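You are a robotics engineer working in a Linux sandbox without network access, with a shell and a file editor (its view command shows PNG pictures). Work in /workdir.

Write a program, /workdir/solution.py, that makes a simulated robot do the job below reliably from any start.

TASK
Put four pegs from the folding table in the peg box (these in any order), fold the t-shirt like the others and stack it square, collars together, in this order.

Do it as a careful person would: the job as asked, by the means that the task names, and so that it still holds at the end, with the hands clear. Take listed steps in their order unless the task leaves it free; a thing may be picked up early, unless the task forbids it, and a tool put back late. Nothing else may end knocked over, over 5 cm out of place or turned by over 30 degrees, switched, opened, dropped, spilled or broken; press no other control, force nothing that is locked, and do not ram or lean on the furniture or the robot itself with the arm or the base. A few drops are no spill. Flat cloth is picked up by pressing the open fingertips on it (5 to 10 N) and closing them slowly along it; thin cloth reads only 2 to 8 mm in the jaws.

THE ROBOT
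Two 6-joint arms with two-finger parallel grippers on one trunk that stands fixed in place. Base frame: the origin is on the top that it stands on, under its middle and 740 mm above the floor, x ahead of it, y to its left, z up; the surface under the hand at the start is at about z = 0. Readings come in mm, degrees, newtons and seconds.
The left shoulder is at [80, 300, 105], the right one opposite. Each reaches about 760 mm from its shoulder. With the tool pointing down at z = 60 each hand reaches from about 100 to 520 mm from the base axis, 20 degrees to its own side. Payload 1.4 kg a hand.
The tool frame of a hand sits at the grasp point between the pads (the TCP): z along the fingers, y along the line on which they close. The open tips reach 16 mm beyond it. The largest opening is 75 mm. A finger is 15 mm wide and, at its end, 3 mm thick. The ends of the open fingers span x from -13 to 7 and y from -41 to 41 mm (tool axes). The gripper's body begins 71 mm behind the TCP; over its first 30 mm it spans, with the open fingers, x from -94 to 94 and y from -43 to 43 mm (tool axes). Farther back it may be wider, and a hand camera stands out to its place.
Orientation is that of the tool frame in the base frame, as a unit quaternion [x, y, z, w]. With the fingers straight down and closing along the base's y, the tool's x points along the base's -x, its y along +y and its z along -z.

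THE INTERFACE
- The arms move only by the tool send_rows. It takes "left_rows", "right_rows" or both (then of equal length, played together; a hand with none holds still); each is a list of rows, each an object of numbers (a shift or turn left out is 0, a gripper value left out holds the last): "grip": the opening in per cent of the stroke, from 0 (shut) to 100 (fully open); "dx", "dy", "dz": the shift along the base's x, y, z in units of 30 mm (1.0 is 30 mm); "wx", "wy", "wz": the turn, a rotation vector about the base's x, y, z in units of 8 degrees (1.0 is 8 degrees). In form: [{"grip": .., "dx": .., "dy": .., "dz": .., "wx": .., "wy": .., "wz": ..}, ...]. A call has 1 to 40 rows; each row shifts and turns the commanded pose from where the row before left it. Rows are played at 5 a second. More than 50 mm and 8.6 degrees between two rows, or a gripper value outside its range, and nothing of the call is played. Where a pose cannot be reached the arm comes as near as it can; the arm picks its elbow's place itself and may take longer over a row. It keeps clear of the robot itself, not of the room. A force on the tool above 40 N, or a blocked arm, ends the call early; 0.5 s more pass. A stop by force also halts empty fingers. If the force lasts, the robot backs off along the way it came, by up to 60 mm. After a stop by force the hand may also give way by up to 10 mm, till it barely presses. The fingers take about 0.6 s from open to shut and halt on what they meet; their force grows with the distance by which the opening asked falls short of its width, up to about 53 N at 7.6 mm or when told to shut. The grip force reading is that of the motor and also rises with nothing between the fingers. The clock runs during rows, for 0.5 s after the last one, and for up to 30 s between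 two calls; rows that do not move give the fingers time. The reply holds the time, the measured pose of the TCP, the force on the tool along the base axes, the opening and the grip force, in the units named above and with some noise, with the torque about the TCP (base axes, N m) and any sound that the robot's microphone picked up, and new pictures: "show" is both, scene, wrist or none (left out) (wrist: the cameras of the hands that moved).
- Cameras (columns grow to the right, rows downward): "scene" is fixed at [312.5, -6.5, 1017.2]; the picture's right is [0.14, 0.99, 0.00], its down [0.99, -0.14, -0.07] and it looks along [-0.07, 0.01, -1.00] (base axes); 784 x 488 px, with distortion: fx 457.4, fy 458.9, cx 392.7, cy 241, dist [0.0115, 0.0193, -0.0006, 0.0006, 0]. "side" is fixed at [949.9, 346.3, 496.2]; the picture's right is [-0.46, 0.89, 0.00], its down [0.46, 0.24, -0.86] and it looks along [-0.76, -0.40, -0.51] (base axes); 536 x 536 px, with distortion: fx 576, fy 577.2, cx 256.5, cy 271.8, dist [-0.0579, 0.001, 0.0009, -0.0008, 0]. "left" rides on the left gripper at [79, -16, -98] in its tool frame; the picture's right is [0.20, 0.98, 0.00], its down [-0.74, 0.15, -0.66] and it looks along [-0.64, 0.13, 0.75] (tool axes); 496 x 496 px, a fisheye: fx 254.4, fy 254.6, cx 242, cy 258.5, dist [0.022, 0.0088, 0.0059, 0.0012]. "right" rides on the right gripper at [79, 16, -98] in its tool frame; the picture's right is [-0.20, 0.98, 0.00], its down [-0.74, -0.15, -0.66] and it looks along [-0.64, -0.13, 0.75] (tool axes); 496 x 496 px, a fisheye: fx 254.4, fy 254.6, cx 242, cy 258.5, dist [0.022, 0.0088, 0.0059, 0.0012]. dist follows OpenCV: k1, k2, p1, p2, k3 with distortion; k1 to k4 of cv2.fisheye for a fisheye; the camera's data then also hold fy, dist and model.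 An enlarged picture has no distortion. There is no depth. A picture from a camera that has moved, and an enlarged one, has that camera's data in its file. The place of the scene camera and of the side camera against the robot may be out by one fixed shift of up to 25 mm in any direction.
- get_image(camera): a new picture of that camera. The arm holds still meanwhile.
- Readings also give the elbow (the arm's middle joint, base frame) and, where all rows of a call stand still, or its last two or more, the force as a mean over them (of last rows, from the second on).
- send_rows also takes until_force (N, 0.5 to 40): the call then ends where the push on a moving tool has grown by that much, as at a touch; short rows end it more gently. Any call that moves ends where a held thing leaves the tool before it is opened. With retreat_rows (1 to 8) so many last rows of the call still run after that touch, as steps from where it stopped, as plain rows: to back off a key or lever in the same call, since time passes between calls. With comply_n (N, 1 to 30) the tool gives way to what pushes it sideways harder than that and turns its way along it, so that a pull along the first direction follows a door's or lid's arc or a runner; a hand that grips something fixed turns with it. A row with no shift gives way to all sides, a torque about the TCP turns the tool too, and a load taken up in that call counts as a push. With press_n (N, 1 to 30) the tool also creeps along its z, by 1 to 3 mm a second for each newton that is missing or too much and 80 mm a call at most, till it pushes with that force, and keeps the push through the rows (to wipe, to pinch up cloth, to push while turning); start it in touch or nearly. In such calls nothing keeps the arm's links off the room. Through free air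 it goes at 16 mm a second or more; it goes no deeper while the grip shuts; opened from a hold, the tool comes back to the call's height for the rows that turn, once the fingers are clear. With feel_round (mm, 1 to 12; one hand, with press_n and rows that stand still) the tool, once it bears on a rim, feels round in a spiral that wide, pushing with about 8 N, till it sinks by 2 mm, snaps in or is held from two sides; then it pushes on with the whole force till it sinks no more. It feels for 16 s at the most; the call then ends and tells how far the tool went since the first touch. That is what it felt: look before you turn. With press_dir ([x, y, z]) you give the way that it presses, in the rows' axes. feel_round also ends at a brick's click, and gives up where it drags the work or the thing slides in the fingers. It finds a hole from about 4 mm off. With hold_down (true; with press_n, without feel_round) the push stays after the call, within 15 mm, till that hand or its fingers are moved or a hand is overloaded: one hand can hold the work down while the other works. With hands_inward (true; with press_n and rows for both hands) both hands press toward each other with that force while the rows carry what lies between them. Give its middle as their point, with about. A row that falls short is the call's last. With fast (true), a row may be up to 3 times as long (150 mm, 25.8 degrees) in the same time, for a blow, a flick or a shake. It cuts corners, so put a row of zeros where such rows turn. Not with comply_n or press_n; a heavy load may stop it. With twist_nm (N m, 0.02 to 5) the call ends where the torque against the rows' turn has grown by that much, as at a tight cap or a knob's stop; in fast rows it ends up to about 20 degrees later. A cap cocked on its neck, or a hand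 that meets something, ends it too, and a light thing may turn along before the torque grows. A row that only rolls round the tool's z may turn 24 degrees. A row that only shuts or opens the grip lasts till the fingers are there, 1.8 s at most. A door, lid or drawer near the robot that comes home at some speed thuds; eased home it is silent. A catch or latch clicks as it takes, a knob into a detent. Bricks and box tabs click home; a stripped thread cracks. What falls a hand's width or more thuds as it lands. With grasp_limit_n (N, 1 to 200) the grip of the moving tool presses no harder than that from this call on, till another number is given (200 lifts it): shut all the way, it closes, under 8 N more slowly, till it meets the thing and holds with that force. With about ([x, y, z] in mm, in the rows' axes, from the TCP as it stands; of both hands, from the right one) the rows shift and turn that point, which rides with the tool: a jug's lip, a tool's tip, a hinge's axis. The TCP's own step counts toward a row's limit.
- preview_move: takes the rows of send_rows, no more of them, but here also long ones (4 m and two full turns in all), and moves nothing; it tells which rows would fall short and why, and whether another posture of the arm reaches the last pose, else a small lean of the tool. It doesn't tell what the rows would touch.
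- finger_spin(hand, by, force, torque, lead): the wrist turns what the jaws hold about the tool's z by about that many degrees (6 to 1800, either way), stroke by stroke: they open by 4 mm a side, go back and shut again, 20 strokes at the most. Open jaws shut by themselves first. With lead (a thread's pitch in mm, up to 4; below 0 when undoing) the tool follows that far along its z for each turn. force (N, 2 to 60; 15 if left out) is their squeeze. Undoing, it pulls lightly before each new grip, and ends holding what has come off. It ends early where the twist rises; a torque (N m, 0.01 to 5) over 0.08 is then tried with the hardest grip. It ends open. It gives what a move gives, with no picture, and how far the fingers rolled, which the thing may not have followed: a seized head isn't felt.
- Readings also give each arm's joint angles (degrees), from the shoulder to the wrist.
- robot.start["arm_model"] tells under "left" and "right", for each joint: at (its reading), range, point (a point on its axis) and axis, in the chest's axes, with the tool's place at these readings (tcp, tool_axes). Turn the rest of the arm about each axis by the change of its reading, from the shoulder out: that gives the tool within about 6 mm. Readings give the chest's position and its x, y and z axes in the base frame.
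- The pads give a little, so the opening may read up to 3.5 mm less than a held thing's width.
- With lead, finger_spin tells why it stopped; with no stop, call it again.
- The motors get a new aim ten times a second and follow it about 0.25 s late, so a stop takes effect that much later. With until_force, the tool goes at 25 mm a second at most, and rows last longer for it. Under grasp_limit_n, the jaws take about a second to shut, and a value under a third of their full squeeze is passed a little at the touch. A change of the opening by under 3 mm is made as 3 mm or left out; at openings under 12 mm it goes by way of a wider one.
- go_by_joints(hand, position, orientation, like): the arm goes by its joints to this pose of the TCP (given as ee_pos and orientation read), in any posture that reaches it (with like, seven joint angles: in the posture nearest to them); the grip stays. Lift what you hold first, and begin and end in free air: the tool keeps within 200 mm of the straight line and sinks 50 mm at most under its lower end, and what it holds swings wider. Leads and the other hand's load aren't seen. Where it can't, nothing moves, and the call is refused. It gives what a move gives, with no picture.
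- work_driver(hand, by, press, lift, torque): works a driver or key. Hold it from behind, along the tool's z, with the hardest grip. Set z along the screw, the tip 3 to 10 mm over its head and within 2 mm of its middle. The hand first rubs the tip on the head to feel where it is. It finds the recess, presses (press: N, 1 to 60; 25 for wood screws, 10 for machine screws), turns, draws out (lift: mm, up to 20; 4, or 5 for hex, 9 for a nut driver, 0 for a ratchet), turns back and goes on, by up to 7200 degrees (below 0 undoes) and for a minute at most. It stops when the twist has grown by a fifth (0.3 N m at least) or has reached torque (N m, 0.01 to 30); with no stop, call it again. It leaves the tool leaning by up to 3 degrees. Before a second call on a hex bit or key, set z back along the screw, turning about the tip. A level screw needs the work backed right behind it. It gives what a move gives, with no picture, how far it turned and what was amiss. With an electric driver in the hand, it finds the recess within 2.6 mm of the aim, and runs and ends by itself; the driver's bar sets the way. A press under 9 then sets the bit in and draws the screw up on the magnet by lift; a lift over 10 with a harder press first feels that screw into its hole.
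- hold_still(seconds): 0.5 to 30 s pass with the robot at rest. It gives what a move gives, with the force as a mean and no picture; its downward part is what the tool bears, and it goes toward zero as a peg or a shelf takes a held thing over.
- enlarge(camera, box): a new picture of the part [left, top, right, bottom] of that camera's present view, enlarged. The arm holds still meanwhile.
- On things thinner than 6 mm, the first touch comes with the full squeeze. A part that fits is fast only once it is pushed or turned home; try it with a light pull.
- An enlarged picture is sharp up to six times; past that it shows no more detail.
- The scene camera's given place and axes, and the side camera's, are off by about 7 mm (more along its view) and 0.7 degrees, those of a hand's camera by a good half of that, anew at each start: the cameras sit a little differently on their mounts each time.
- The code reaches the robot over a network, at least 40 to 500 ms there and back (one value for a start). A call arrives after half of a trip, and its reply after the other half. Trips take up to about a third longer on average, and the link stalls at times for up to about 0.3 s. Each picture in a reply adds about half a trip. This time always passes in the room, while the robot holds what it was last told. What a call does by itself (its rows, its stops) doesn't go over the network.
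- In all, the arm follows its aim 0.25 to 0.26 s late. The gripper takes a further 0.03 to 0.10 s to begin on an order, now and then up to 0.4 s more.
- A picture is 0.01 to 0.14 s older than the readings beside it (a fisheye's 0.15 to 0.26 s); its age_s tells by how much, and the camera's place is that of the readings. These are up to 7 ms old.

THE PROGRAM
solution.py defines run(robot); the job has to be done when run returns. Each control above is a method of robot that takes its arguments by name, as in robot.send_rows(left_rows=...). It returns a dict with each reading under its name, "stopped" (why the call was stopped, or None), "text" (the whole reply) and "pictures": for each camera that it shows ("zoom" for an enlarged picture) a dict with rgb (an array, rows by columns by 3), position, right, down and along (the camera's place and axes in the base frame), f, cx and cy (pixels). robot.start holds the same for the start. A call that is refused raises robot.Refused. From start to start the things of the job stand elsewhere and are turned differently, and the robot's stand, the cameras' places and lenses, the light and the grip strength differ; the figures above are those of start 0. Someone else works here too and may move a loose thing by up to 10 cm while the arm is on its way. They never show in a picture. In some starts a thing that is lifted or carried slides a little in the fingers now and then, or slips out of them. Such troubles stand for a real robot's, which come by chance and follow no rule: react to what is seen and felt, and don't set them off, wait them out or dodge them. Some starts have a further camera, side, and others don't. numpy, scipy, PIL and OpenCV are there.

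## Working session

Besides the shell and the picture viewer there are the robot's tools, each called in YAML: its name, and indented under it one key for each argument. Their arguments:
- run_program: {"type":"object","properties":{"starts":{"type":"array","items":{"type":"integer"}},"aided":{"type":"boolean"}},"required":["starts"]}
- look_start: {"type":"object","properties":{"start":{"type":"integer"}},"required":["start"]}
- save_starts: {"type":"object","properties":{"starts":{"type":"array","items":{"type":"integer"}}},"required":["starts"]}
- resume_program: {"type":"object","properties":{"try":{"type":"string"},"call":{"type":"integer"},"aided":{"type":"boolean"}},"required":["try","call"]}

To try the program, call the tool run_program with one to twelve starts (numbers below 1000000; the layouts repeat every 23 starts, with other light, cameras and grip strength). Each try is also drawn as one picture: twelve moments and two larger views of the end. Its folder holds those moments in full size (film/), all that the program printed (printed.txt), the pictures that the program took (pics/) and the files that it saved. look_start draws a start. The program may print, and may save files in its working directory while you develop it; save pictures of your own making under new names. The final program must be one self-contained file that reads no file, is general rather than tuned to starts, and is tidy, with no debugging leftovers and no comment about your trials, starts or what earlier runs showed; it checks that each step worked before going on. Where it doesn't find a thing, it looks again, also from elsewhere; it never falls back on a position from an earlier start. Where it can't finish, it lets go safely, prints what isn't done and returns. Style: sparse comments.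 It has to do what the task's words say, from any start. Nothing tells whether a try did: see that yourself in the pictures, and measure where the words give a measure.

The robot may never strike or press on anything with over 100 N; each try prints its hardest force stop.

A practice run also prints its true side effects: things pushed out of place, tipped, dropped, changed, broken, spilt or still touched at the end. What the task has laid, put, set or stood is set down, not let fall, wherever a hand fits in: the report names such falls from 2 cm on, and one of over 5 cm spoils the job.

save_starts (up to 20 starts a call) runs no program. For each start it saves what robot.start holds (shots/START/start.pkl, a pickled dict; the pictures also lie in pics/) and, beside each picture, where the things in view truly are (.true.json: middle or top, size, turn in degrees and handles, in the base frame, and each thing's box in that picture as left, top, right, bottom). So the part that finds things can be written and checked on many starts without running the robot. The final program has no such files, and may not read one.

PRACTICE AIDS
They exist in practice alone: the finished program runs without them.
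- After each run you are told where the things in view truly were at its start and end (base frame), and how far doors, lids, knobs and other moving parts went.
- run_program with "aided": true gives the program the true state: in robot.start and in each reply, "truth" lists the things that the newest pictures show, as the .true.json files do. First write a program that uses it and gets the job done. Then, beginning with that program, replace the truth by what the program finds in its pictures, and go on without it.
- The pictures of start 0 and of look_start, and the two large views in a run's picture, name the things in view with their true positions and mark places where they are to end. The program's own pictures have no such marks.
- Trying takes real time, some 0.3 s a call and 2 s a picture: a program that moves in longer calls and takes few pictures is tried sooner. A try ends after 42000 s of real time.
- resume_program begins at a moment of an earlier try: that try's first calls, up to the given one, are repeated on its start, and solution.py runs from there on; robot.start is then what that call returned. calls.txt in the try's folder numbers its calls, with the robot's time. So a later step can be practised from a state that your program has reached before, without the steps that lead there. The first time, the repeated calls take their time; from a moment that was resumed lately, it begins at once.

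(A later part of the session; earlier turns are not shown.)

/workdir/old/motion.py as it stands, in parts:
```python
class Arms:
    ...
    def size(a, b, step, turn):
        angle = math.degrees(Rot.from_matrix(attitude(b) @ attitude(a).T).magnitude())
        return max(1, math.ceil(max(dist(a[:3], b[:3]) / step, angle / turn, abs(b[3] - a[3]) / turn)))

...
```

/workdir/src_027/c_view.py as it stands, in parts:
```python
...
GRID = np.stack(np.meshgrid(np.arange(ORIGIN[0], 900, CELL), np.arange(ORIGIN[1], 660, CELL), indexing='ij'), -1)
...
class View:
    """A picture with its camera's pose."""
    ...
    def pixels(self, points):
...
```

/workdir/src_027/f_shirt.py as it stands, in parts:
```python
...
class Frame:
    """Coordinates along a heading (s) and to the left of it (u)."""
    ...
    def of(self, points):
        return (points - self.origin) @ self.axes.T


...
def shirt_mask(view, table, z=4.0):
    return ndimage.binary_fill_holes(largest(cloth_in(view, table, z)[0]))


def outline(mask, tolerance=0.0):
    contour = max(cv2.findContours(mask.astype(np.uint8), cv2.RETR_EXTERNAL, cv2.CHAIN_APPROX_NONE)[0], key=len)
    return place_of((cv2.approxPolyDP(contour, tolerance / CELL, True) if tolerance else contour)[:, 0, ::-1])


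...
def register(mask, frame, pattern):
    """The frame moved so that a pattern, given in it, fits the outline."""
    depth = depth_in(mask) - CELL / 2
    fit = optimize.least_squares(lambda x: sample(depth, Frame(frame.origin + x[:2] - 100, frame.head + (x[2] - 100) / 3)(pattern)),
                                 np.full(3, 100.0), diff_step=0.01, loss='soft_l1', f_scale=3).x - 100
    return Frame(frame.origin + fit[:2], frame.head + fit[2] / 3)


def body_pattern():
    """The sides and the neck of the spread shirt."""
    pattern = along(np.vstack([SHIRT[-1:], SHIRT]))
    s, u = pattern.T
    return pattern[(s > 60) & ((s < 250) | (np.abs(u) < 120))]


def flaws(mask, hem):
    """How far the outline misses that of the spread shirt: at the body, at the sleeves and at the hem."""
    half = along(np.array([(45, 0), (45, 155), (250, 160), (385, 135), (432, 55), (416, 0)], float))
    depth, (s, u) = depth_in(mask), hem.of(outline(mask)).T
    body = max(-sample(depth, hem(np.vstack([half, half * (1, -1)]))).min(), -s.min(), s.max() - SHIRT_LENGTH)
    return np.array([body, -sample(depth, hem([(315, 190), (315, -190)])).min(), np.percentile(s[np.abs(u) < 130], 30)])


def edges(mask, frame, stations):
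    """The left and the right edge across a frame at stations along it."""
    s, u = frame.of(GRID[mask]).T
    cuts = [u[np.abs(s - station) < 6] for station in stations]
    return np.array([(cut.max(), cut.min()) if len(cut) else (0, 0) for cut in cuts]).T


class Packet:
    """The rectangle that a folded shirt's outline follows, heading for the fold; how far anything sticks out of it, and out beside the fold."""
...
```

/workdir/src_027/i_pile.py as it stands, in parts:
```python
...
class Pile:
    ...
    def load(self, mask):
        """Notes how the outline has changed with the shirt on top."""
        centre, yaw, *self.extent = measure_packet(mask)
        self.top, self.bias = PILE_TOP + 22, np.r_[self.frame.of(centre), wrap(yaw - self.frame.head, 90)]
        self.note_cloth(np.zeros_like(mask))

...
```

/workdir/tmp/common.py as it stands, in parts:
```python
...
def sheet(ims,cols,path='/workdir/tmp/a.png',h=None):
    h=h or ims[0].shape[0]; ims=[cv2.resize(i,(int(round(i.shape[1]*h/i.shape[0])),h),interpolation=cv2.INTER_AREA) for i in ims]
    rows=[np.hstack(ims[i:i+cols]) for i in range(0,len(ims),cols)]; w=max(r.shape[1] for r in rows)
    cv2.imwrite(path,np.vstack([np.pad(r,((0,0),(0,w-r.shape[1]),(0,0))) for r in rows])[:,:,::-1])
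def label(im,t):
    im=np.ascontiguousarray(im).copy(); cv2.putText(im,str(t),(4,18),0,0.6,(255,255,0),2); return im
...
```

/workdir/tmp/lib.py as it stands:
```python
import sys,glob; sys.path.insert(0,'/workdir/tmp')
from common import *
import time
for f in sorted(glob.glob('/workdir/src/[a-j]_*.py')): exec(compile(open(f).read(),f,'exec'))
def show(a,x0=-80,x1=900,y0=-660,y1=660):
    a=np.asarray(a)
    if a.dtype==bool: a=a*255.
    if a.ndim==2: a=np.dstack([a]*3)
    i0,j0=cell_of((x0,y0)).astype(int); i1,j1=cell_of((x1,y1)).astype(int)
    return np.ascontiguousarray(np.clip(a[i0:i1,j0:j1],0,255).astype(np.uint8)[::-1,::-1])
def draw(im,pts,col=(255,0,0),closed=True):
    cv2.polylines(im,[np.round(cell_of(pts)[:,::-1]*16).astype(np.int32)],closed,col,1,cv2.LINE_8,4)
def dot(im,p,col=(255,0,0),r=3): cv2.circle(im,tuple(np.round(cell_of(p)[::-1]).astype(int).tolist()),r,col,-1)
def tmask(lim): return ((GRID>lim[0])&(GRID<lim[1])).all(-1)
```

run_program:
  starts: [208,209,215,216,218,219,222,223,224,226,227,244]

```text
start 208: the program ran to its end; ended at 858 s after 409 calls; force stops 0; side effects: none; picture: runs/027_start208/film.png
truly, at the start (base frame, mm): peg middle [186.0, -4.0, 8.0], turned -70.0 degrees; peg box inside top [407.0, -224.0, 5.0], turned 155.0 degrees; peg middle [537.0, -288.0, 8.0], turned -113.0 degrees; peg middle [237.0, -40.0, 8.0], turned -87.0 degrees; peg middle [274.0, 111.0, 8.0], turned 100.0 degrees; blue t-shirt middle [443.0, 140.0, 32.0], its own corners (two of the hem, then the upper outer ends) [[461.0, 147.0, 21.0], [441.0, 154.0, 1.0], [420.0, 81.0, 1.0], [427.0, 246.0, 7.0]], the middle of its top edge [381.0, 148.0, 1.0], 19% lying open; folded yellow t-shirt middle [358.0, 371.0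, 31.0], turned 69.0 degrees; peg box middle [407.0, -224.0, 20.0], turned 155.0 degrees; folded red t-shirt middle [352.0, 378.0, 10.0], turned 66.0 degrees
truly, at the end (base frame, mm): peg middle [388.0, -247.0, 13.0], turned 153.0 degrees; peg box inside top [402.0, -229.0, 5.0], turned 155.0 degrees; peg middle [416.0, -218.0, 13.0], turned 154.0 degrees; peg middle [389.0, -228.0, 29.0], turned -160.0 degrees; peg middle [411.0, -242.0, 29.0], turned 18.0 degrees; blue t-shirt middle [534.0, -176.0, 15.0], its own corners (two of the hem, then the upper outer ends) [[495.0, -216.0, 10.0], [461.0, -175.0, 9.0], [526.0, -207.0, 31.0], [518.0, -175.0, 5.0]], the middle of its top edge [468.0, -199.0, 23.0], 25% lying open; folded yellow t-shirt middle [366.0, 366.0, 31.0], turned 62.0 degrees; folded red t-shirt middle [365.0, 361.0, 10.0], turned 65.0 degrees
Not done: t-shirt (the pile could not be brought within reach)

start 209: the program ran to its end; ended at 746 s after 300 calls; force stops 0; side effects: none; picture: runs/027_start209/film.png
truly, at the start (base frame, mm): peg middle [596.0, 15.0, 8.0], turned -105.0 degrees; peg box inside top [157.0, -148.0, 5.0], turned 161.0 degrees; peg middle [453.0, -97.0, 8.0], turned 24.0 degrees; peg middle [353.0, -66.0, 8.0], turned 59.0 degrees; peg middle [515.0, -178.0, 8.0], turned 97.0 degrees; blue t-shirt middle [387.0, 179.0, 32.0], its own corners (two of the hem, then the upper outer ends) [[401.0, 193.0, 21.0], [380.0, 191.0, 1.0], [391.0, 116.0, 1.0], [327.0, 268.0, 7.0]], the middle of its top edge [328.0, 160.0, 1.0], 19% lying open; folded yellow t-shirt middle [491.0, 451.0, 31.0], turned 87.0 degrees; folded red t-shirt middle [482.0, 463.0, 10.0], turned 84.0 degrees; peg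 box middle [157.0, -148.0, 20.0], turned 161.0 degrees
truly, at the end (base frame, mm): peg middle [145.0, -172.0, 13.0], turned -23.0 degrees; peg box inside top [152.0, -152.0, 5.0], turned 162.0 degrees; peg middle [151.0, -130.0, 13.0], turned -16.0 degrees; peg middle [138.0, -143.0, 29.0], turned 38.0 degrees; peg middle [177.0, -161.0, 24.0], turned -160.0 degrees; blue t-shirt middle [502.0, 455.0, 55.0], its own corners (two of the hem, then the upper outer ends) [[425.0, 444.0, 49.0], [432.0, 468.0, 45.0], [460.0, 421.0, 56.0], [518.0, 419.0, 57.0]], the middle of its top edge [383.0, 451.0, 43.0], 29% lying open; folded yellow t-shirt middle [494.0, 448.0, 31.0], turned 98.0 degrees; folded red t-shirt middle [480.0, 448.0, 10.0], turned 94.0 degrees
Not done: t-shirt (the t-shirt does not lie square on the pile)

start 215: the program ran to its end; ended at 1862 s after 728 calls; force stops 2, the hardest at 40 N; side effects: none; picture: runs/027_start215/film.png
truly, at the start (base frame, mm): peg middle [180.0, -117.0, 8.0], turned -127.0 degrees; peg box inside top [182.0, 40.0, 5.0], turned 23.0 degrees; peg middle [229.0, 241.0, 8.0], turned -106.0 degrees; peg middle [304.0, -251.0, 8.0], turned -21.0 degrees; peg middle [537.0, -281.0, 8.0], turned -81.0 degrees; blue t-shirt middle [489.0, -122.0, 32.0], its own corners (two of the hem, then the upper outer ends) [[498.0, -139.0, 21.0], [502.0, -118.0, 1.0], [427.0, -108.0, 1.0], [591.0, -90.0, 7.0]], the middle of its top edge [487.0, -60.0, 1.0], 19% lying open; peg box middle [182.0, 40.0, 20.0], turned 23.0 degrees; folded yellow t-shirt middle [710.0, -77.0, 31.0], turned -30.0 degrees; folded red t-shirt middle [717.0, -73.0, 10.0], turned -33.0 degrees
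truly, at the end (base frame, mm): peg middle [188.0, 23.0, 13.0], turned -157.0 degrees; peg box inside top [172.0, 43.0, 5.0], turned 22.0 degrees; peg middle [161.0, 61.0, 13.0], turned -158.0 degrees; peg middle [157.0, 35.0, 29.0], turned 69.0 degrees; peg middle [192.0, 49.0, 29.0], turned -110.0 degrees; blue t-shirt middle [691.0, -77.0, 56.0], its own corners (two of the hem, then the upper outer ends) [[711.0, 24.0, 54.0], [738.0, -10.0, 50.0], [728.0, -81.0, 50.0], [631.0, -52.0, 55.0]], the middle of its top edge [721.0, 28.0, 54.0], 25% lying open
Done.

start 216: the program ran to its end; ended at 678 s after 295 calls; force stops 1, the hardest at 40 N; side effects: none; picture: runs/027_start216/film.png
truly, at the start (base frame, mm): peg middle [525.0, 157.0, 8.0], turned 69.0 degrees; peg box inside top [507.0, -87.0, 5.0], turned 109.0 degrees; peg middle [133.0, 139.0, 8.0], turned 97.0 degrees; peg middle [319.0, -63.0, 8.0], turned -124.0 degrees; peg middle [293.0, -223.0, 8.0], turned 59.0 degrees; blue t-shirt middle [333.0, 111.0, 32.0], its own corners (two of the hem, then the upper outer ends) [[352.0, 112.0, 21.0], [335.0, 125.0, 1.0], [291.0, 64.0, 1.0], [351.0, 217.0, 7.0]], the middle of its top edge [276.0, 139.0, 1.0], 19% lying open; folded yellow t-shirt middle [408.0, 436.0, 31.0], turned 102.0 degrees; folded red t-shirt middle [395.0, 435.0, 10.0], turned 99.0 degrees; peg box middle [507.0, -87.0, 20.0], turned 109.0 degrees
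truly, at the end (base frame, mm): peg middle [491.0, -90.0, 13.0], turned -66.0 degrees; peg box inside top [502.0, -87.0, 5.0], turned 109.0 degrees; peg middle [523.0, -82.0, 13.0], turned 112.0 degrees; peg middle [499.0, -74.0, 29.0], turned -28.0 degrees; peg middle [485.0, -118.0, 13.0], turned -64.0 degrees; blue t-shirt middle [420.0, 416.0, 56.0], its own corners (two of the hem, then the upper outer ends) [[334.0, 377.0, 56.0], [314.0, 433.0, 53.0], [422.0, 396.0, 59.0], [380.0, 376.0, 57.0]], the middle of its top edge [313.0, 406.0, 53.0], 26% lying open; folded yellow t-shirt middle [405.0, 417.0, 31.0], turned 100.0 degrees; folded red t-shirt middle [392.0, 412.0, 10.0], turned 96.0 degrees
Done.

start 218: the program ran to its end; ended at 950 s after 397 calls; force stops 3, the hardest at 40 N; side effects: none; picture: runs/027_start218/film.png
truly, at the start (base frame, mm): peg middle [513.0, -254.0, 8.0], turned 125.0 degrees; peg box inside top [275.0, -20.0, 5.0], turned 93.0 degrees; peg middle [390.0, 167.0, 8.0], turned -151.0 degrees; peg middle [142.0, 140.0, 8.0], turned -156.0 degrees; peg middle [181.0, -95.0, 8.0], turned -81.0 degrees; blue t-shirt middle [458.0, -80.0, 32.0], its own corners (two of the hem, then the upper outer ends) [[472.0, -94.0, 21.0], [470.0, -72.0, 1.0], [395.0, -84.0, 1.0], [547.0, -20.0, 7.0]], the middle of its top edge [439.0, -21.0, 1.0], 19% lying open; peg box middle [275.0, -20.0, 20.0], turned 93.0 degrees; folded yellow t-shirt middle [691.0, -65.0, 31.0], turned -14.0 degrees; folded red t-shirt middle [702.0, -57.0, 10.0], turned -17.0 degrees
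truly, at the end (base frame, mm): peg middle [249.0, -23.0, 13.0], turned -88.0 degrees; peg box inside top [269.0, -21.0, 5.0], turned 92.0 degrees; peg middle [288.0, -25.0, 13.0], turned -88.0 degrees; peg middle [271.0, -9.0, 29.0], turned 147.0 degrees; peg middle [268.0, -39.0, 29.0], turned 141.0 degrees; blue t-shirt middle [673.0, -80.0, 56.0], its own corners (two of the hem, then the upper outer ends) [[662.0, 14.0, 45.0], [715.0, -29.0, 45.0], [673.0, -43.0, 64.0], [690.0, -26.0, 53.0]], the middle of its top edge [705.0, 28.0, 43.0], 27% lying open
Done.

start 219: the program ran to its end; ended at 876 s after 415 calls; force stops 1, the hardest at 40 N; side effects: none; picture: runs/027_start219/film.png
truly, at the start (base frame, mm): peg middle [321.0, 15.0, 8.0], turned -94.0 degrees; peg box inside top [518.0, -111.0, 5.0], turned 93.0 degrees; peg middle [214.0, 220.0, 8.0], turned 75.0 degrees; peg middle [255.0, -169.0, 8.0], turned 54.0 degrees; peg middle [287.0, -91.0, 8.0], turned 13.0 degrees; blue t-shirt middle [464.0, 139.0, 32.0], its own corners (two of the hem, then the upper outer ends) [[479.0, 152.0, 21.0], [457.0, 151.0, 1.0], [462.0, 76.0, 1.0], [412.0, 232.0, 7.0]], the middle of its top edge [403.0, 125.0, 1.0], 20% lying open; folded yellow t-shirt middle [460.0, 422.0, 31.0], turned 92.0 degrees; folded red t-shirt middle [448.0, 428.0, 10.0], turned 90.0 degrees; peg box middle [518.0, -111.0, 20.0], turned 93.0 degrees
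truly, at the end (base frame, mm): peg middle [501.0, -105.0, 13.0], turned 96.0 degrees; peg box inside top [519.0, -108.0, 5.0], turned 94.0 degrees; peg middle [538.0, -96.0, 13.0], turned 97.0 degrees; peg middle [510.0, -94.0, 29.0], turned -38.0 degrees; peg middle [486.0, -135.0, 13.0], turned -87.0 degrees; blue t-shirt middle [478.0, 420.0, 56.0], its own corners (two of the hem, then the upper outer ends) [[411.0, 411.0, 49.0], [409.0, 443.0, 48.0], [466.0, 412.0, 60.0], [465.0, 444.0, 49.0]], the middle of its top edge [365.0, 415.0, 43.0], 27% lying open; folded yellow t-shirt middle [467.0, 415.0, 31.0], turned 91.0 degrees; folded red t-shirt middle [455.0, 418.0, 10.0], turned 87.0 degrees
Done.

start 222: the program ran to its end; ended at 622 s after 272 calls; force stops 0; side effects: none; picture: runs/027_start222/film.png
truly, at the start (base frame, mm): peg middle [349.0, -60.0, 8.0], turned 10.0 degrees; peg box inside top [269.0, -238.0, 5.0], turned -51.0 degrees; peg middle [557.0, -88.0, 8.0], turned 25.0 degrees; peg middle [574.0, -258.0, 8.0], turned 125.0 degrees; peg middle [277.0, 1.0, 8.0], turned 9.0 degrees; blue t-shirt middle [380.0, 209.0, 32.0], its own corners (two of the hem, then the upper outer ends) [[392.0, 224.0, 21.0], [371.0, 220.0, 1.0], [388.0, 146.0, 1.0], [314.0, 293.0, 7.0]], the middle of its top edge [321.0, 186.0, 1.0], 20% lying open; folded yellow t-shirt middle [430.0, 443.0, 31.0], turned 105.0 degrees; peg box middle [269.0, -238.0, 20.0], turned -51.0 degrees; folded red t-shirt middle [416.0, 442.0, 10.0], turned 103.0 degrees
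truly, at the end (base frame, mm): peg middle [246.0, -256.0, 13.0], turned -49.0 degrees; peg box inside top [261.0, -240.0, 5.0], turned -51.0 degrees; peg middle [277.0, -230.0, 13.0], turned -48.0 degrees; peg middle [253.0, -228.0, 29.0], turned -178.0 degrees; peg middle [272.0, -256.0, 29.0], turned -1.0 degrees; blue t-shirt middle [433.0, 455.0, 57.0], its own corners (two of the hem, then the upper outer ends) [[370.0, 429.0, 47.0], [374.0, 453.0, 49.0], [414.0, 420.0, 71.0], [405.0, 486.0, 55.0]], the middle of its top edge [325.0, 435.0, 43.0], 25% lying open; folded yellow t-shirt middle [426.0, 451.0, 31.0], turned 104.0 degrees; folded red t-shirt middle [413.0, 444.0, 10.0], turned 101.0 degrees; peg box middle [261.0, -240.0, 20.0], turned -51.0 degrees
Done.

start 223: the program ran to its end; ended at 681 s after 298 calls; force stops 0; side effects: line peg was dropped, not set down; peg was let fall 12 cm into its place; picture: runs/027_start223/film.png
truly, at the start (base frame, mm): peg middle [182.0, 4.0, 8.0], turned -160.0 degrees; peg box inside top [457.0, -190.0, 5.0], turned 34.0 degrees; peg middle [261.0, -131.0, 8.0], turned -151.0 degrees; peg middle [593.0, 81.0, 8.0], turned 111.0 degrees; peg middle [432.0, -64.0, 8.0], turned 28.0 degrees; blue t-shirt middle [456.0, 170.0, 32.0], its own corners (two of the hem, then the upper outer ends) [[472.0, 182.0, 21.0], [450.0, 183.0, 1.0], [451.0, 107.0, 1.0], [409.0, 267.0, 7.0]], the middle of its top edge [395.0, 160.0, 1.0], 20% lying open; folded yellow t-shirt middle [429.0, 423.0, 31.0], turned 96.0 degrees; peg box middle [457.0, -190.0, 20.0], turned 34.0 degrees; folded red t-shirt middle [415.0, 426.0, 10.0], turned 94.0 degrees
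truly, at the end (base frame, mm): peg middle [444.0, -171.0, 13.0], turned 37.0 degrees; peg box inside top [451.0, -190.0, 5.0], turned 34.0 degrees; peg middle [468.0, -202.0, 13.0], turned -145.0 degrees; peg middle [498.0, -160.0, 13.0], turned 125.0 degrees; peg middle [467.0, -174.0, 29.0], turned -96.0 degrees; blue t-shirt middle [455.0, 425.0, 54.0], its own corners (two of the hem, then the upper outer ends) [[380.0, 397.0, 47.0], [368.0, 431.0, 50.0], [471.0, 434.0, 55.0], [381.0, 437.0, 53.0]], the middle of its top edge [336.0, 433.0, 43.0], 29% lying open; folded yellow t-shirt middle [442.0, 424.0, 31.0], turned 89.0 degrees; folded red t-shirt middle [430.0, 426.0, 10.0], turned 87.0 degrees
Only 3 pegs were seen going into the box, but no other is left on the table.
Done.

start 224: the program ran to its end; ended at 1014 s after 425 calls; force stops 0; side effects: none; picture: runs/027_start224/film.png
truly, at the start (base frame, mm): peg middle [137.0, -199.0, 8.0], turned 131.0 degrees; peg box inside top [296.0, -199.0, 5.0], turned 104.0 degrees; peg middle [298.0, 210.0, 8.0], turned -38.0 degrees; peg middle [456.0, -99.0, 8.0], turned 130.0 degrees; peg middle [564.0, -149.0, 8.0], turned -153.0 degrees; blue t-shirt middle [430.0, 157.0, 32.0], its own corners (two of the hem, then the upper outer ends) [[448.0, 165.0, 21.0], [427.0, 171.0, 1.0], [408.0, 98.0, 1.0], [409.0, 262.0, 7.0]], the middle of its top edge [367.0, 163.0, 1.0], 19% lying open; folded yellow t-shirt middle [442.0, 410.0, 31.0], turned 111.0 degrees; folded red t-shirt middle [429.0, 413.0, 10.0], turned 109.0 degrees; peg box middle [296.0, -199.0, 20.0], turned 104.0 degrees
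truly, at the end (base frame, mm): peg middle [304.0, -193.0, 13.0], turned 102.0 degrees; peg box inside top [288.0, -199.0, 5.0], turned 105.0 degrees; peg middle [271.0, -200.0, 13.0], turned 103.0 degrees; peg middle [289.0, -223.0, 29.0], turned 162.0 degrees; peg middle [285.0, -187.0, 29.0], turned -28.0 degrees; blue t-shirt middle [339.0, 22.0, 8.0], its own corners (two of the hem, then the upper outer ends) [[371.0, -231.0, 2.0], [482.0, -58.0, 14.0], [327.0, 253.0, 3.0], [461.0, -48.0, 13.0]], the middle of its top edge [349.0, 176.0, 2.0], 49% lying open; folded yellow t-shirt middle [442.0, 410.0, 31.0], turned 111.0 degrees; folded red t-shirt middle [429.0, 413.0, 10.0], turned 109.0 degrees
Not done: t-shirt (the t-shirt could not be spread out)

start 226: the program ran to its end; ended at 739 s after 321 calls; force stops 0; side effects: none; picture: runs/027_start226/film.png
truly, at the start (base frame, mm): peg middle [143.0, -108.0, 8.0], turned 178.0 degrees; peg box inside top [147.0, 118.0, 5.0], turned -162.0 degrees; peg middle [314.0, -187.0, 8.0], turned 67.0 degrees; peg middle [453.0, 156.0, 8.0], turned -123.0 degrees; peg middle [116.0, -190.0, 8.0], turned -109.0 degrees; blue t-shirt middle [460.0, -86.0, 32.0], its own corners (two of the hem, then the upper outer ends) [[474.0, -100.0, 21.0], [472.0, -79.0, 1.0], [397.0, -88.0, 1.0], [550.0, -29.0, 7.0]], the middle of its top edge [443.0, -26.0, 1.0], 20% lying open; peg box middle [147.0, 118.0, 20.0], turned -162.0 degrees; folded yellow t-shirt middle [720.0, -133.0, 31.0], turned 11.0 degrees; folded red t-shirt middle [719.0, -119.0, 10.0], turned 9.0 degrees
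truly, at the end (base frame, mm): peg middle [158.0, 102.0, 13.0], turned -165.0 degrees; peg box inside top [146.0, 122.0, 5.0], turned -162.0 degrees; peg middle [140.0, 140.0, 13.0], turned -162.0 degrees; peg middle [129.0, 121.0, 29.0], turned -109.0 degrees; peg middle [163.0, 133.0, 29.0], turned 65.0 degrees; blue t-shirt middle [712.0, -160.0, 55.0], its own corners (two of the hem, then the upper outer ends) [[697.0, -91.0, 48.0], [724.0, -111.0, 49.0], [679.0, -113.0, 62.0], [735.0, -94.0, 57.0]], the middle of its top edge [715.0, -46.0, 43.0], 27% lying open
Done.

start 227: the program ran to its end; ended at 576 s after 272 calls; force stops 1, the hardest at 40 N; side effects: none; picture: runs/027_start227/film.png
truly, at the start (base frame, mm): peg middle [172.0, -129.0, 8.0], turned 119.0 degrees; peg box inside top [385.0, -177.0, 5.0], turned -160.0 degrees; peg middle [151.0, -249.0, 8.0], turned 154.0 degrees; peg middle [436.0, -35.0, 8.0], turned -152.0 degrees; peg middle [481.0, 128.0, 8.0], turned -119.0 degrees; blue t-shirt middle [264.0, 95.0, 32.0], its own corners (two of the hem, then the upper outer ends) [[281.0, 104.0, 21.0], [260.0, 108.0, 1.0], [250.0, 33.0, 1.0], [232.0, 197.0, 7.0]], the middle of its top edge [202.0, 94.0, 1.0], 19% lying open; folded yellow t-shirt middle [363.0, 375.0, 31.0], turned 79.0 degrees; folded red t-shirt middle [355.0, 389.0, 10.0], turned 77.0 degrees; peg box middle [385.0, -177.0, 20.0], turned -160.0 degrees
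truly, at the end (base frame, mm): peg middle [373.0, -159.0, 13.0], turned -164.0 degrees; peg box inside top [389.0, -180.0, 5.0], turned -161.0 degrees; peg middle [399.0, -198.0, 13.0], turned 20.0 degrees; peg middle [407.0, -177.0, 29.0], turned -96.0 degrees; peg middle [371.0, -184.0, 29.0], turned -108.0 degrees; blue t-shirt middle [382.0, 383.0, 55.0], its own corners (two of the hem, then the upper outer ends) [[289.0, 400.0, 57.0], [301.0, 414.0, 51.0], [342.0, 383.0, 53.0], [389.0, 422.0, 50.0]], the middle of its top edge [275.0, 411.0, 45.0], 26% lying open; folded yellow t-shirt middle [376.0, 381.0, 31.0], turned 77.0 degrees; folded red t-shirt middle [367.0, 386.0, 10.0], turned 75.0 degrees
Done.

start 244: the program ran to its end; ended at 624 s after 293 calls; force stops 1, the hardest at 40 N; side effects: none; picture: runs/027_start244/film.png
truly, at the start (base frame, mm): peg middle [550.0, 110.0, 8.0], turned -112.0 degrees; peg box inside top [519.0, -107.0, 5.0], turned -68.0 degrees; peg middle [521.0, -303.0, 8.0], turned -6.0 degrees; peg middle [371.0, -141.0, 8.0], turned -62.0 degrees; peg middle [501.0, 262.0, 8.0], turned 74.0 degrees; blue t-shirt middle [372.0, 74.0, 32.0], its own corners (two of the hem, then the upper outer ends) [[391.0, 81.0, 21.0], [370.0, 88.0, 1.0], [349.0, 15.0, 1.0], [355.0, 180.0, 7.0]], the middle of its top edge [310.0, 82.0, 1.0], 19% lying open; folded yellow t-shirt middle [387.0, 453.0, 31.0], turned 106.0 degrees; folded red t-shirt middle [374.0, 452.0, 10.0], turned 104.0 degrees; peg box middle [519.0, -107.0, 20.0], turned -68.0 degrees
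truly, at the end (base frame, mm): peg middle [504.0, -113.0, 13.0], turned -63.0 degrees; peg box inside top [512.0, -110.0, 5.0], turned -68.0 degrees; peg middle [535.0, -105.0, 13.0], turned -66.0 degrees; peg middle [510.0, -94.0, 29.0], turned 150.0 degrees; peg middle [491.0, -143.0, 13.0], turned -64.0 degrees; blue t-shirt middle [414.0, 452.0, 56.0], its own corners (two of the hem, then the upper outer ends) [[352.0, 387.0, 56.0], [342.0, 450.0, 51.0], [400.0, 432.0, 51.0], [359.0, 464.0, 60.0]], the middle of its top edge [303.0, 461.0, 49.0], 25% lying open; folded yellow t-shirt middle [401.0, 458.0, 31.0], turned 101.0 degrees; folded red t-shirt middle [387.0, 452.0, 10.0], turned 98.0 degrees
Done.
```

```bash
cd /workdir; ls runs/027_start208; ls runs/027_start208/pics | head -5; ls runs/027_start208/pics | wc -l; head -c 600 runs/027_start208/calls.txt; echo; cat "runs/027_start208/pics/$(ls runs/027_start208/pics | grep json | sed -n 20p)" | head -c 900
```

```text
calls.txt
film
film.png
pics
printed.txt
solution.py
000_left.json
000_left.png
000_right.json
000_right.png
000_scene.json
188
1 3.0 s send_rows
2 3.1 s get_image
3 7.0 s send_rows
4 7.1 s get_image
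5 12.8 s send_rows
6 12.9 s get_image
7 17.3 s send_rows
8 17.5 s get_image
9 22.8 s send_rows
10 22.9 s get_image
11 27.7 s send_rows
12 27.8 s get_image
13 31.6 s send_rows
14 31.7 s get_image
15 36.2 s send_rows
16 36.3 s get_image
17 42.4 s send_rows
18 45.6 s send_rows
19 45.7 s get_image
20 51.2 s send_rows
21 51.4 s get_image
22 56.0 s send_rows
23 56.1 s get_image
24 61.5 s send_rows
25 61.7 s get_image
26 66.2 s send_rows
27 66.4 s get_image
28 70.7 s send_rows
29 70.8 s get_image
30 76.9 s send_rows
31 92.2 s sen
{"position": [492.8, 163.6, 969.6], "right": [-0.7816, 0.6237, 0.0], "down": [0.5883, 0.7373, -0.332], "along": [-0.2071, -0.2595, -0.9433], "f": 652.6, "cx": 392.7, "cy": 241.0, "fy": 654.8, "dist": [0.0115, 0.0193, -0.0006, 0.0006, 0], "model": "radial", "age_s": 0.026}
```

View /workdir/runs/027_start208/film.png

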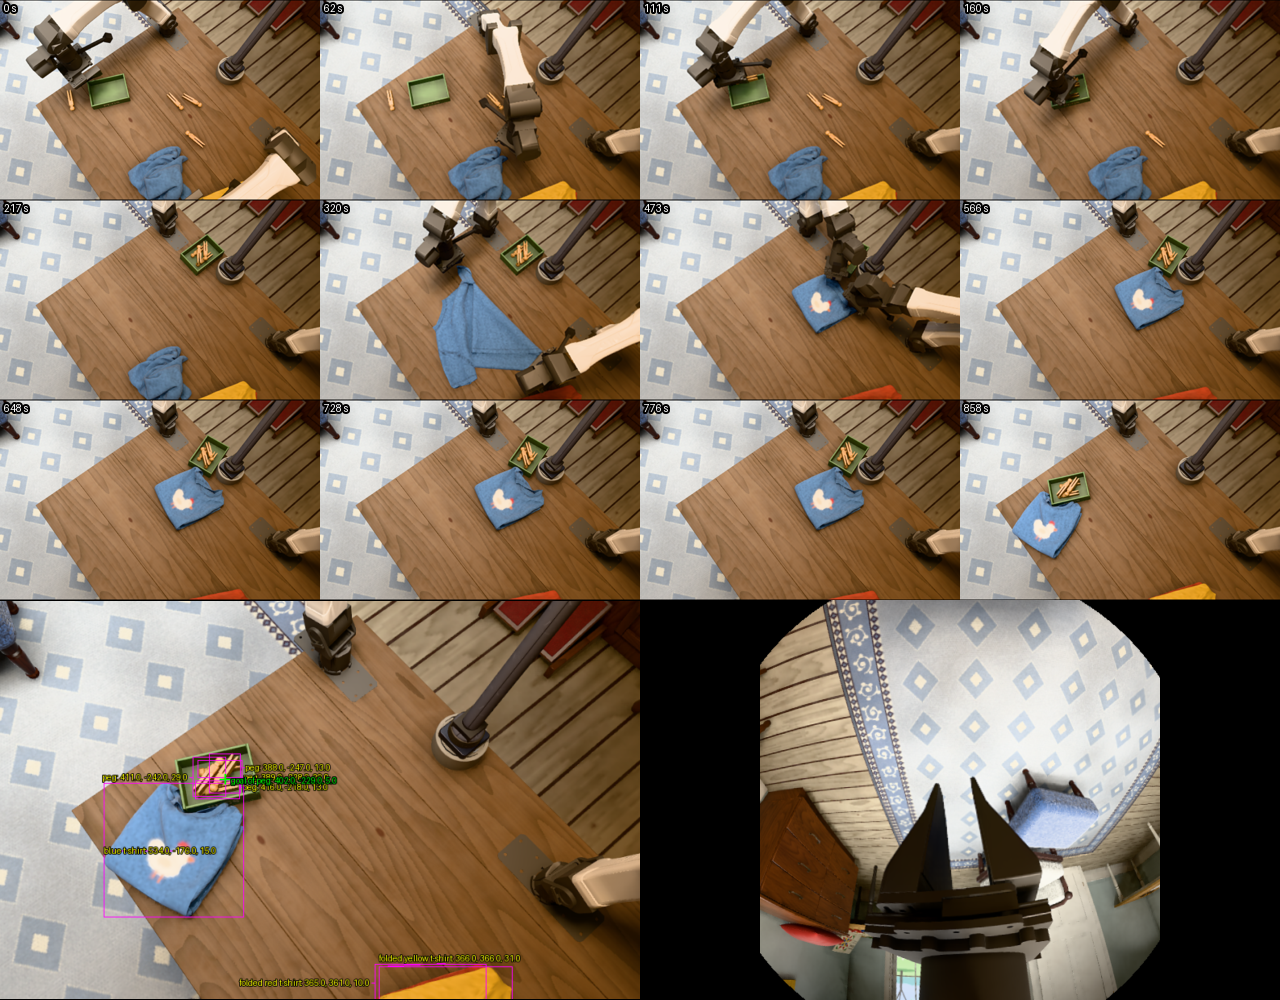

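View /workdir/runs/027_start224/film.png

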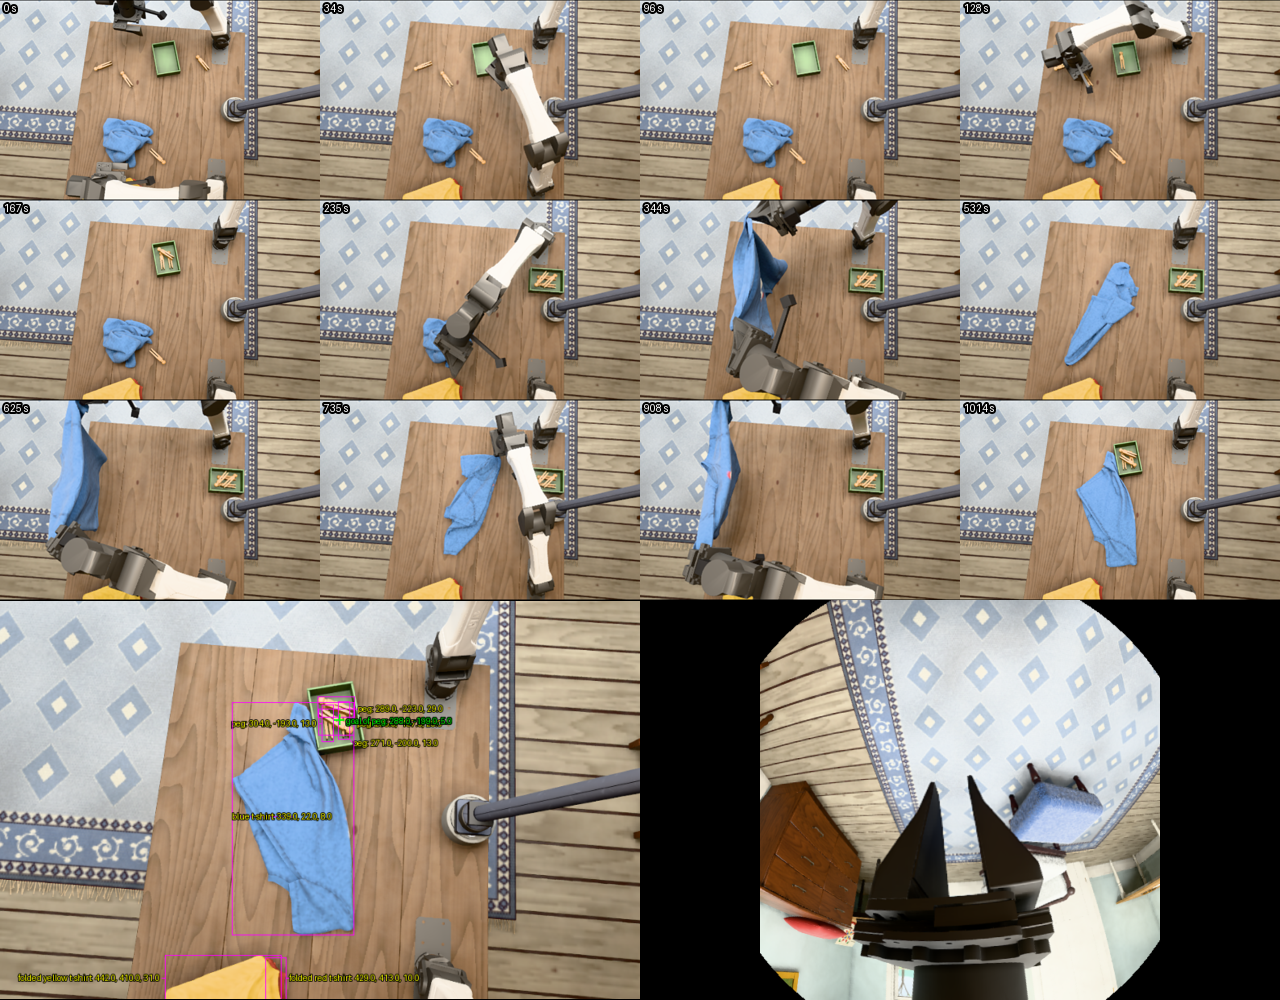

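```bash
cd /workdir; ls runs/027_start208/pics | grep png | tr '\n' ' '; cat > tmp/fp.py <<'E'
from lib import *
import json,os
from PIL import Image
def pics(run,s,cam=None):
    return [f[:-4] for f in sorted(os.listdir(f'/workdir/runs/{run}_start{s}/pics')) if f.endswith('.png') and (cam is None or f[4:-4] in cam)]
def pic(run,s,name):
    p=f'/workdir/runs/{run}_start{s}/pics/{name}'; d=json.load(open(p+'.json')); d['rgb']=np.array(Image.open(p+'.png').convert('RGB')); return d
def ftop(run,s,name,box=(60,660,-330,330),z=4,res=2.5):
    v=View(pic(run,s,name)); X,Y=np.meshgrid(np.arange(box[1],box[0],-res),np.arange(box[3],box[2],-res),indexing='ij')
    return label(cv2.remap(v.picture['rgb'],v.pixels(np.dstack([X,Y,X*0+z])).astype(np.float32),None,cv2.INTER_LINEAR),f'{s}:{name}')
E
cat > tmp/v27a.py <<'E'
from fp import *
s=224
ims=[ftop('027',s,n,res=2.8) for n in pics('027',s,('zoom',))]
print(len(ims)); sheet(ims,7)
E
python3 tmp/v27a.py
```

```text
000_left.png 000_right.png 000_scene.png 000_side.png 002_scene.png 004_left.png 007_left.png 009_left.png 012_left.png 014_left.png 017_left.png 020_left.png 024_right.png 027_right.png 029_right.png 032_right.png 034_right.png 037_right.png 042_left.png 044_scene.png 047_right.png 055_right.png 062_scene.png 065_right.png 073_right.png 080_scene.png 083_right.png 090_right.png 097_scene.png 100_right.png 107_right.png 115_scene.png 116_scene.png 119_right.png 127_right.png 130_scene.png 132_left.png 135_zoom.png 136_scene.png 138_left.png 140_left.png 143_left.png 145_left.png 155_zoom.png 167_zoom.png 179_zoom.png 180_scene.png 182_left.png 194_zoom.png 195_scene.png 197_left.png 222_zoom.png 237_zoom.png 247_zoom.png 248_scene.png 250_left.png 259_scene.png 261_left.png 270_scene.png 272_left.png 281_scene.png 283_left.png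 292_scene.png 294_left.png 303_scene.png 305_left.png 314_scene.png 316_left.png 325_scene.png 327_left.png 336_scene.png 338_left.png 347_scene.png 349_left.png 358_scene.png 360_left.png 369_scene.png 371_left.png 380_scene.png 382_left.png 391_scene.png 393_left.png 402_scene.png 404_left.png 406_scene.png 408_left.png 415_scene.png 417_left.png 424_scene.png 426_left.png 430_right.png 432_scene.png 435_right.png 441_right.png 28
```

View /workdir/tmp/a.png

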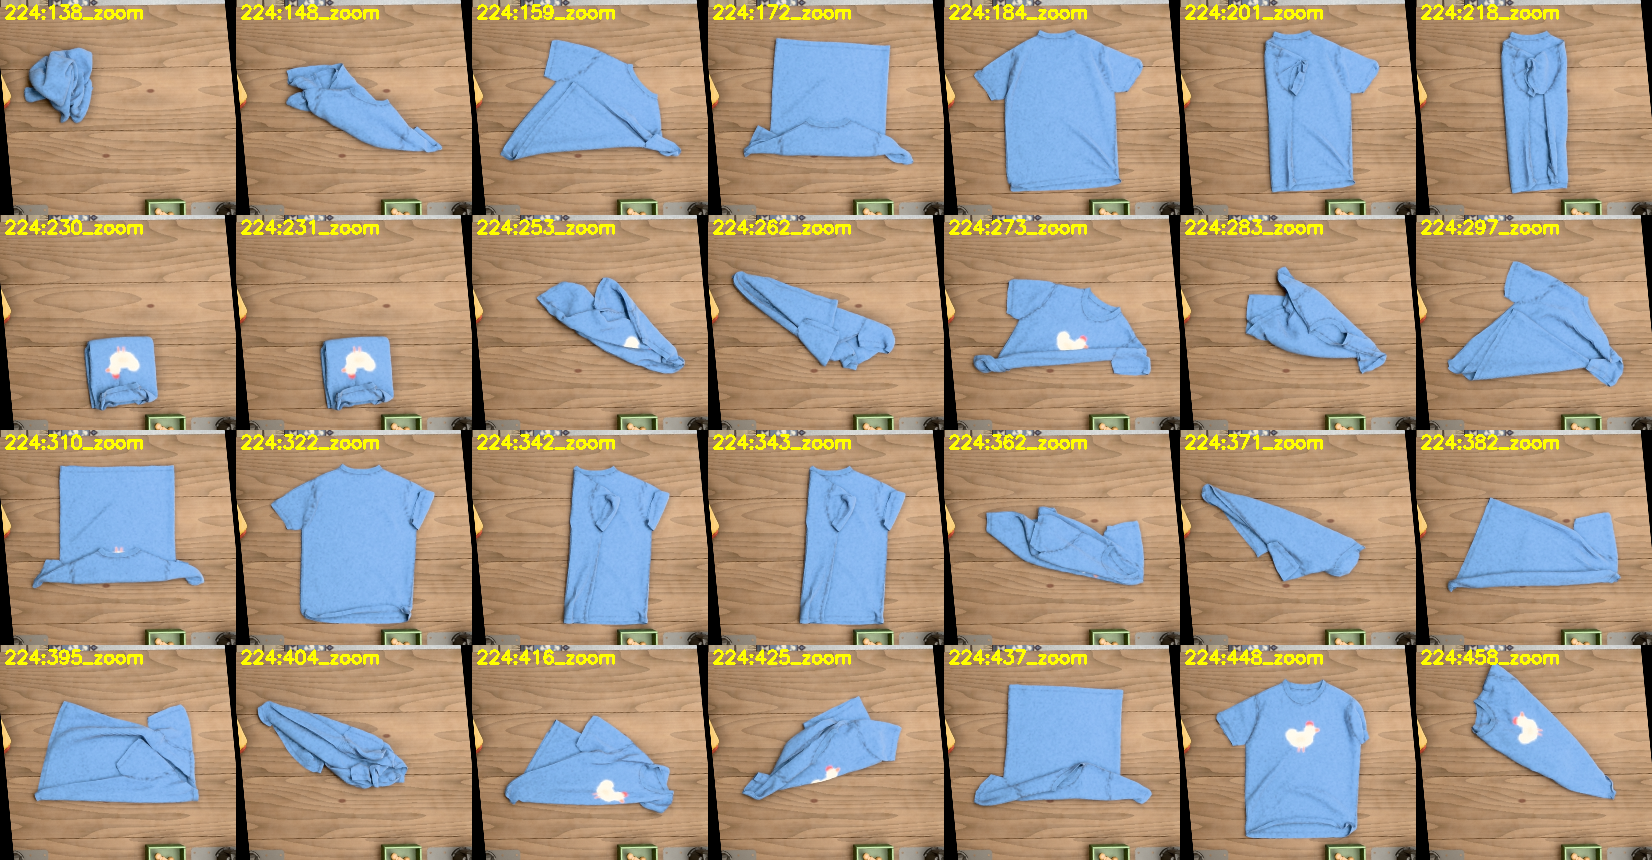

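```bash
cd /workdir; cat > tmp/v27b.py <<'E'
from fp import *
import lib
lib.note=lambda *a:print('   ',[np.round(x,1) if isinstance(x,(np.ndarray,float)) else (np.round(x.origin),round(x.head,1)) if isinstance(x,Frame) else x for x in a])
s=224; table=tmask(np.array([[-60,-450],[640,550.]]))
def M(n,z=4): return shirt_mask(View(pic('027',s,n)),table,z)
m=M('230_zoom',8); p=Packet(m,0); print(np.abs(p.size-(223,184)).max()-30,p.bulge-25,p.flare-15,p.size[1]-184-15)
m=M('322_zoom'); hem=register(m,Frame((130,-10),0),body_pattern()); print(flaws(m,hem),hem.origin,hem.head)
pattern=hem.of(outline(m))[::3]; m=M('342_zoom'); fit=register(m,hem,pattern[(pattern[:,0]>40)&(pattern[:,1]<50)])
off=edges(m,fit,(110,170,230,290,350))[0]-92+7; print(off,fit.origin,fit.head,fit.of(GRID[m])[:,1].max()-92-24)
ims=[ftop('027',s,n,(70,630,-230,230),6,1.15) for n in ('218_zoom','230_zoom','322_zoom','342_zoom')]
s=208
ims+=[ftop('027',s,n,(130,690,130,590),25,1.15) for n in ('042_left','132_left','250_left','261_left','272_left','283_left','338_left','393_left')]
sheet(ims,4)
E
python3 tmp/v27b.py
```

```text
    ['packet', (array([223.,  -7.]), 5.0), array([191.8, 193.1]), np.float64(5.9), np.float64(0.9), np.float64(1.0), array([-0.9,  1.1, -0.7])]
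1.1543762405184452 -19.13151647317291 -14.131204126144752 -5.935780945080296
[ 7.60748773 -1.12971449 -4.82506044] [126.88132696  -3.90803878] -1.957138096502239
[-12.70600436 -17.04150315 -19.37776955 -17.7155712  -20.32887066] [122.68978247  -3.07062481] -1.5874856105481143 -38.64562527259447
```

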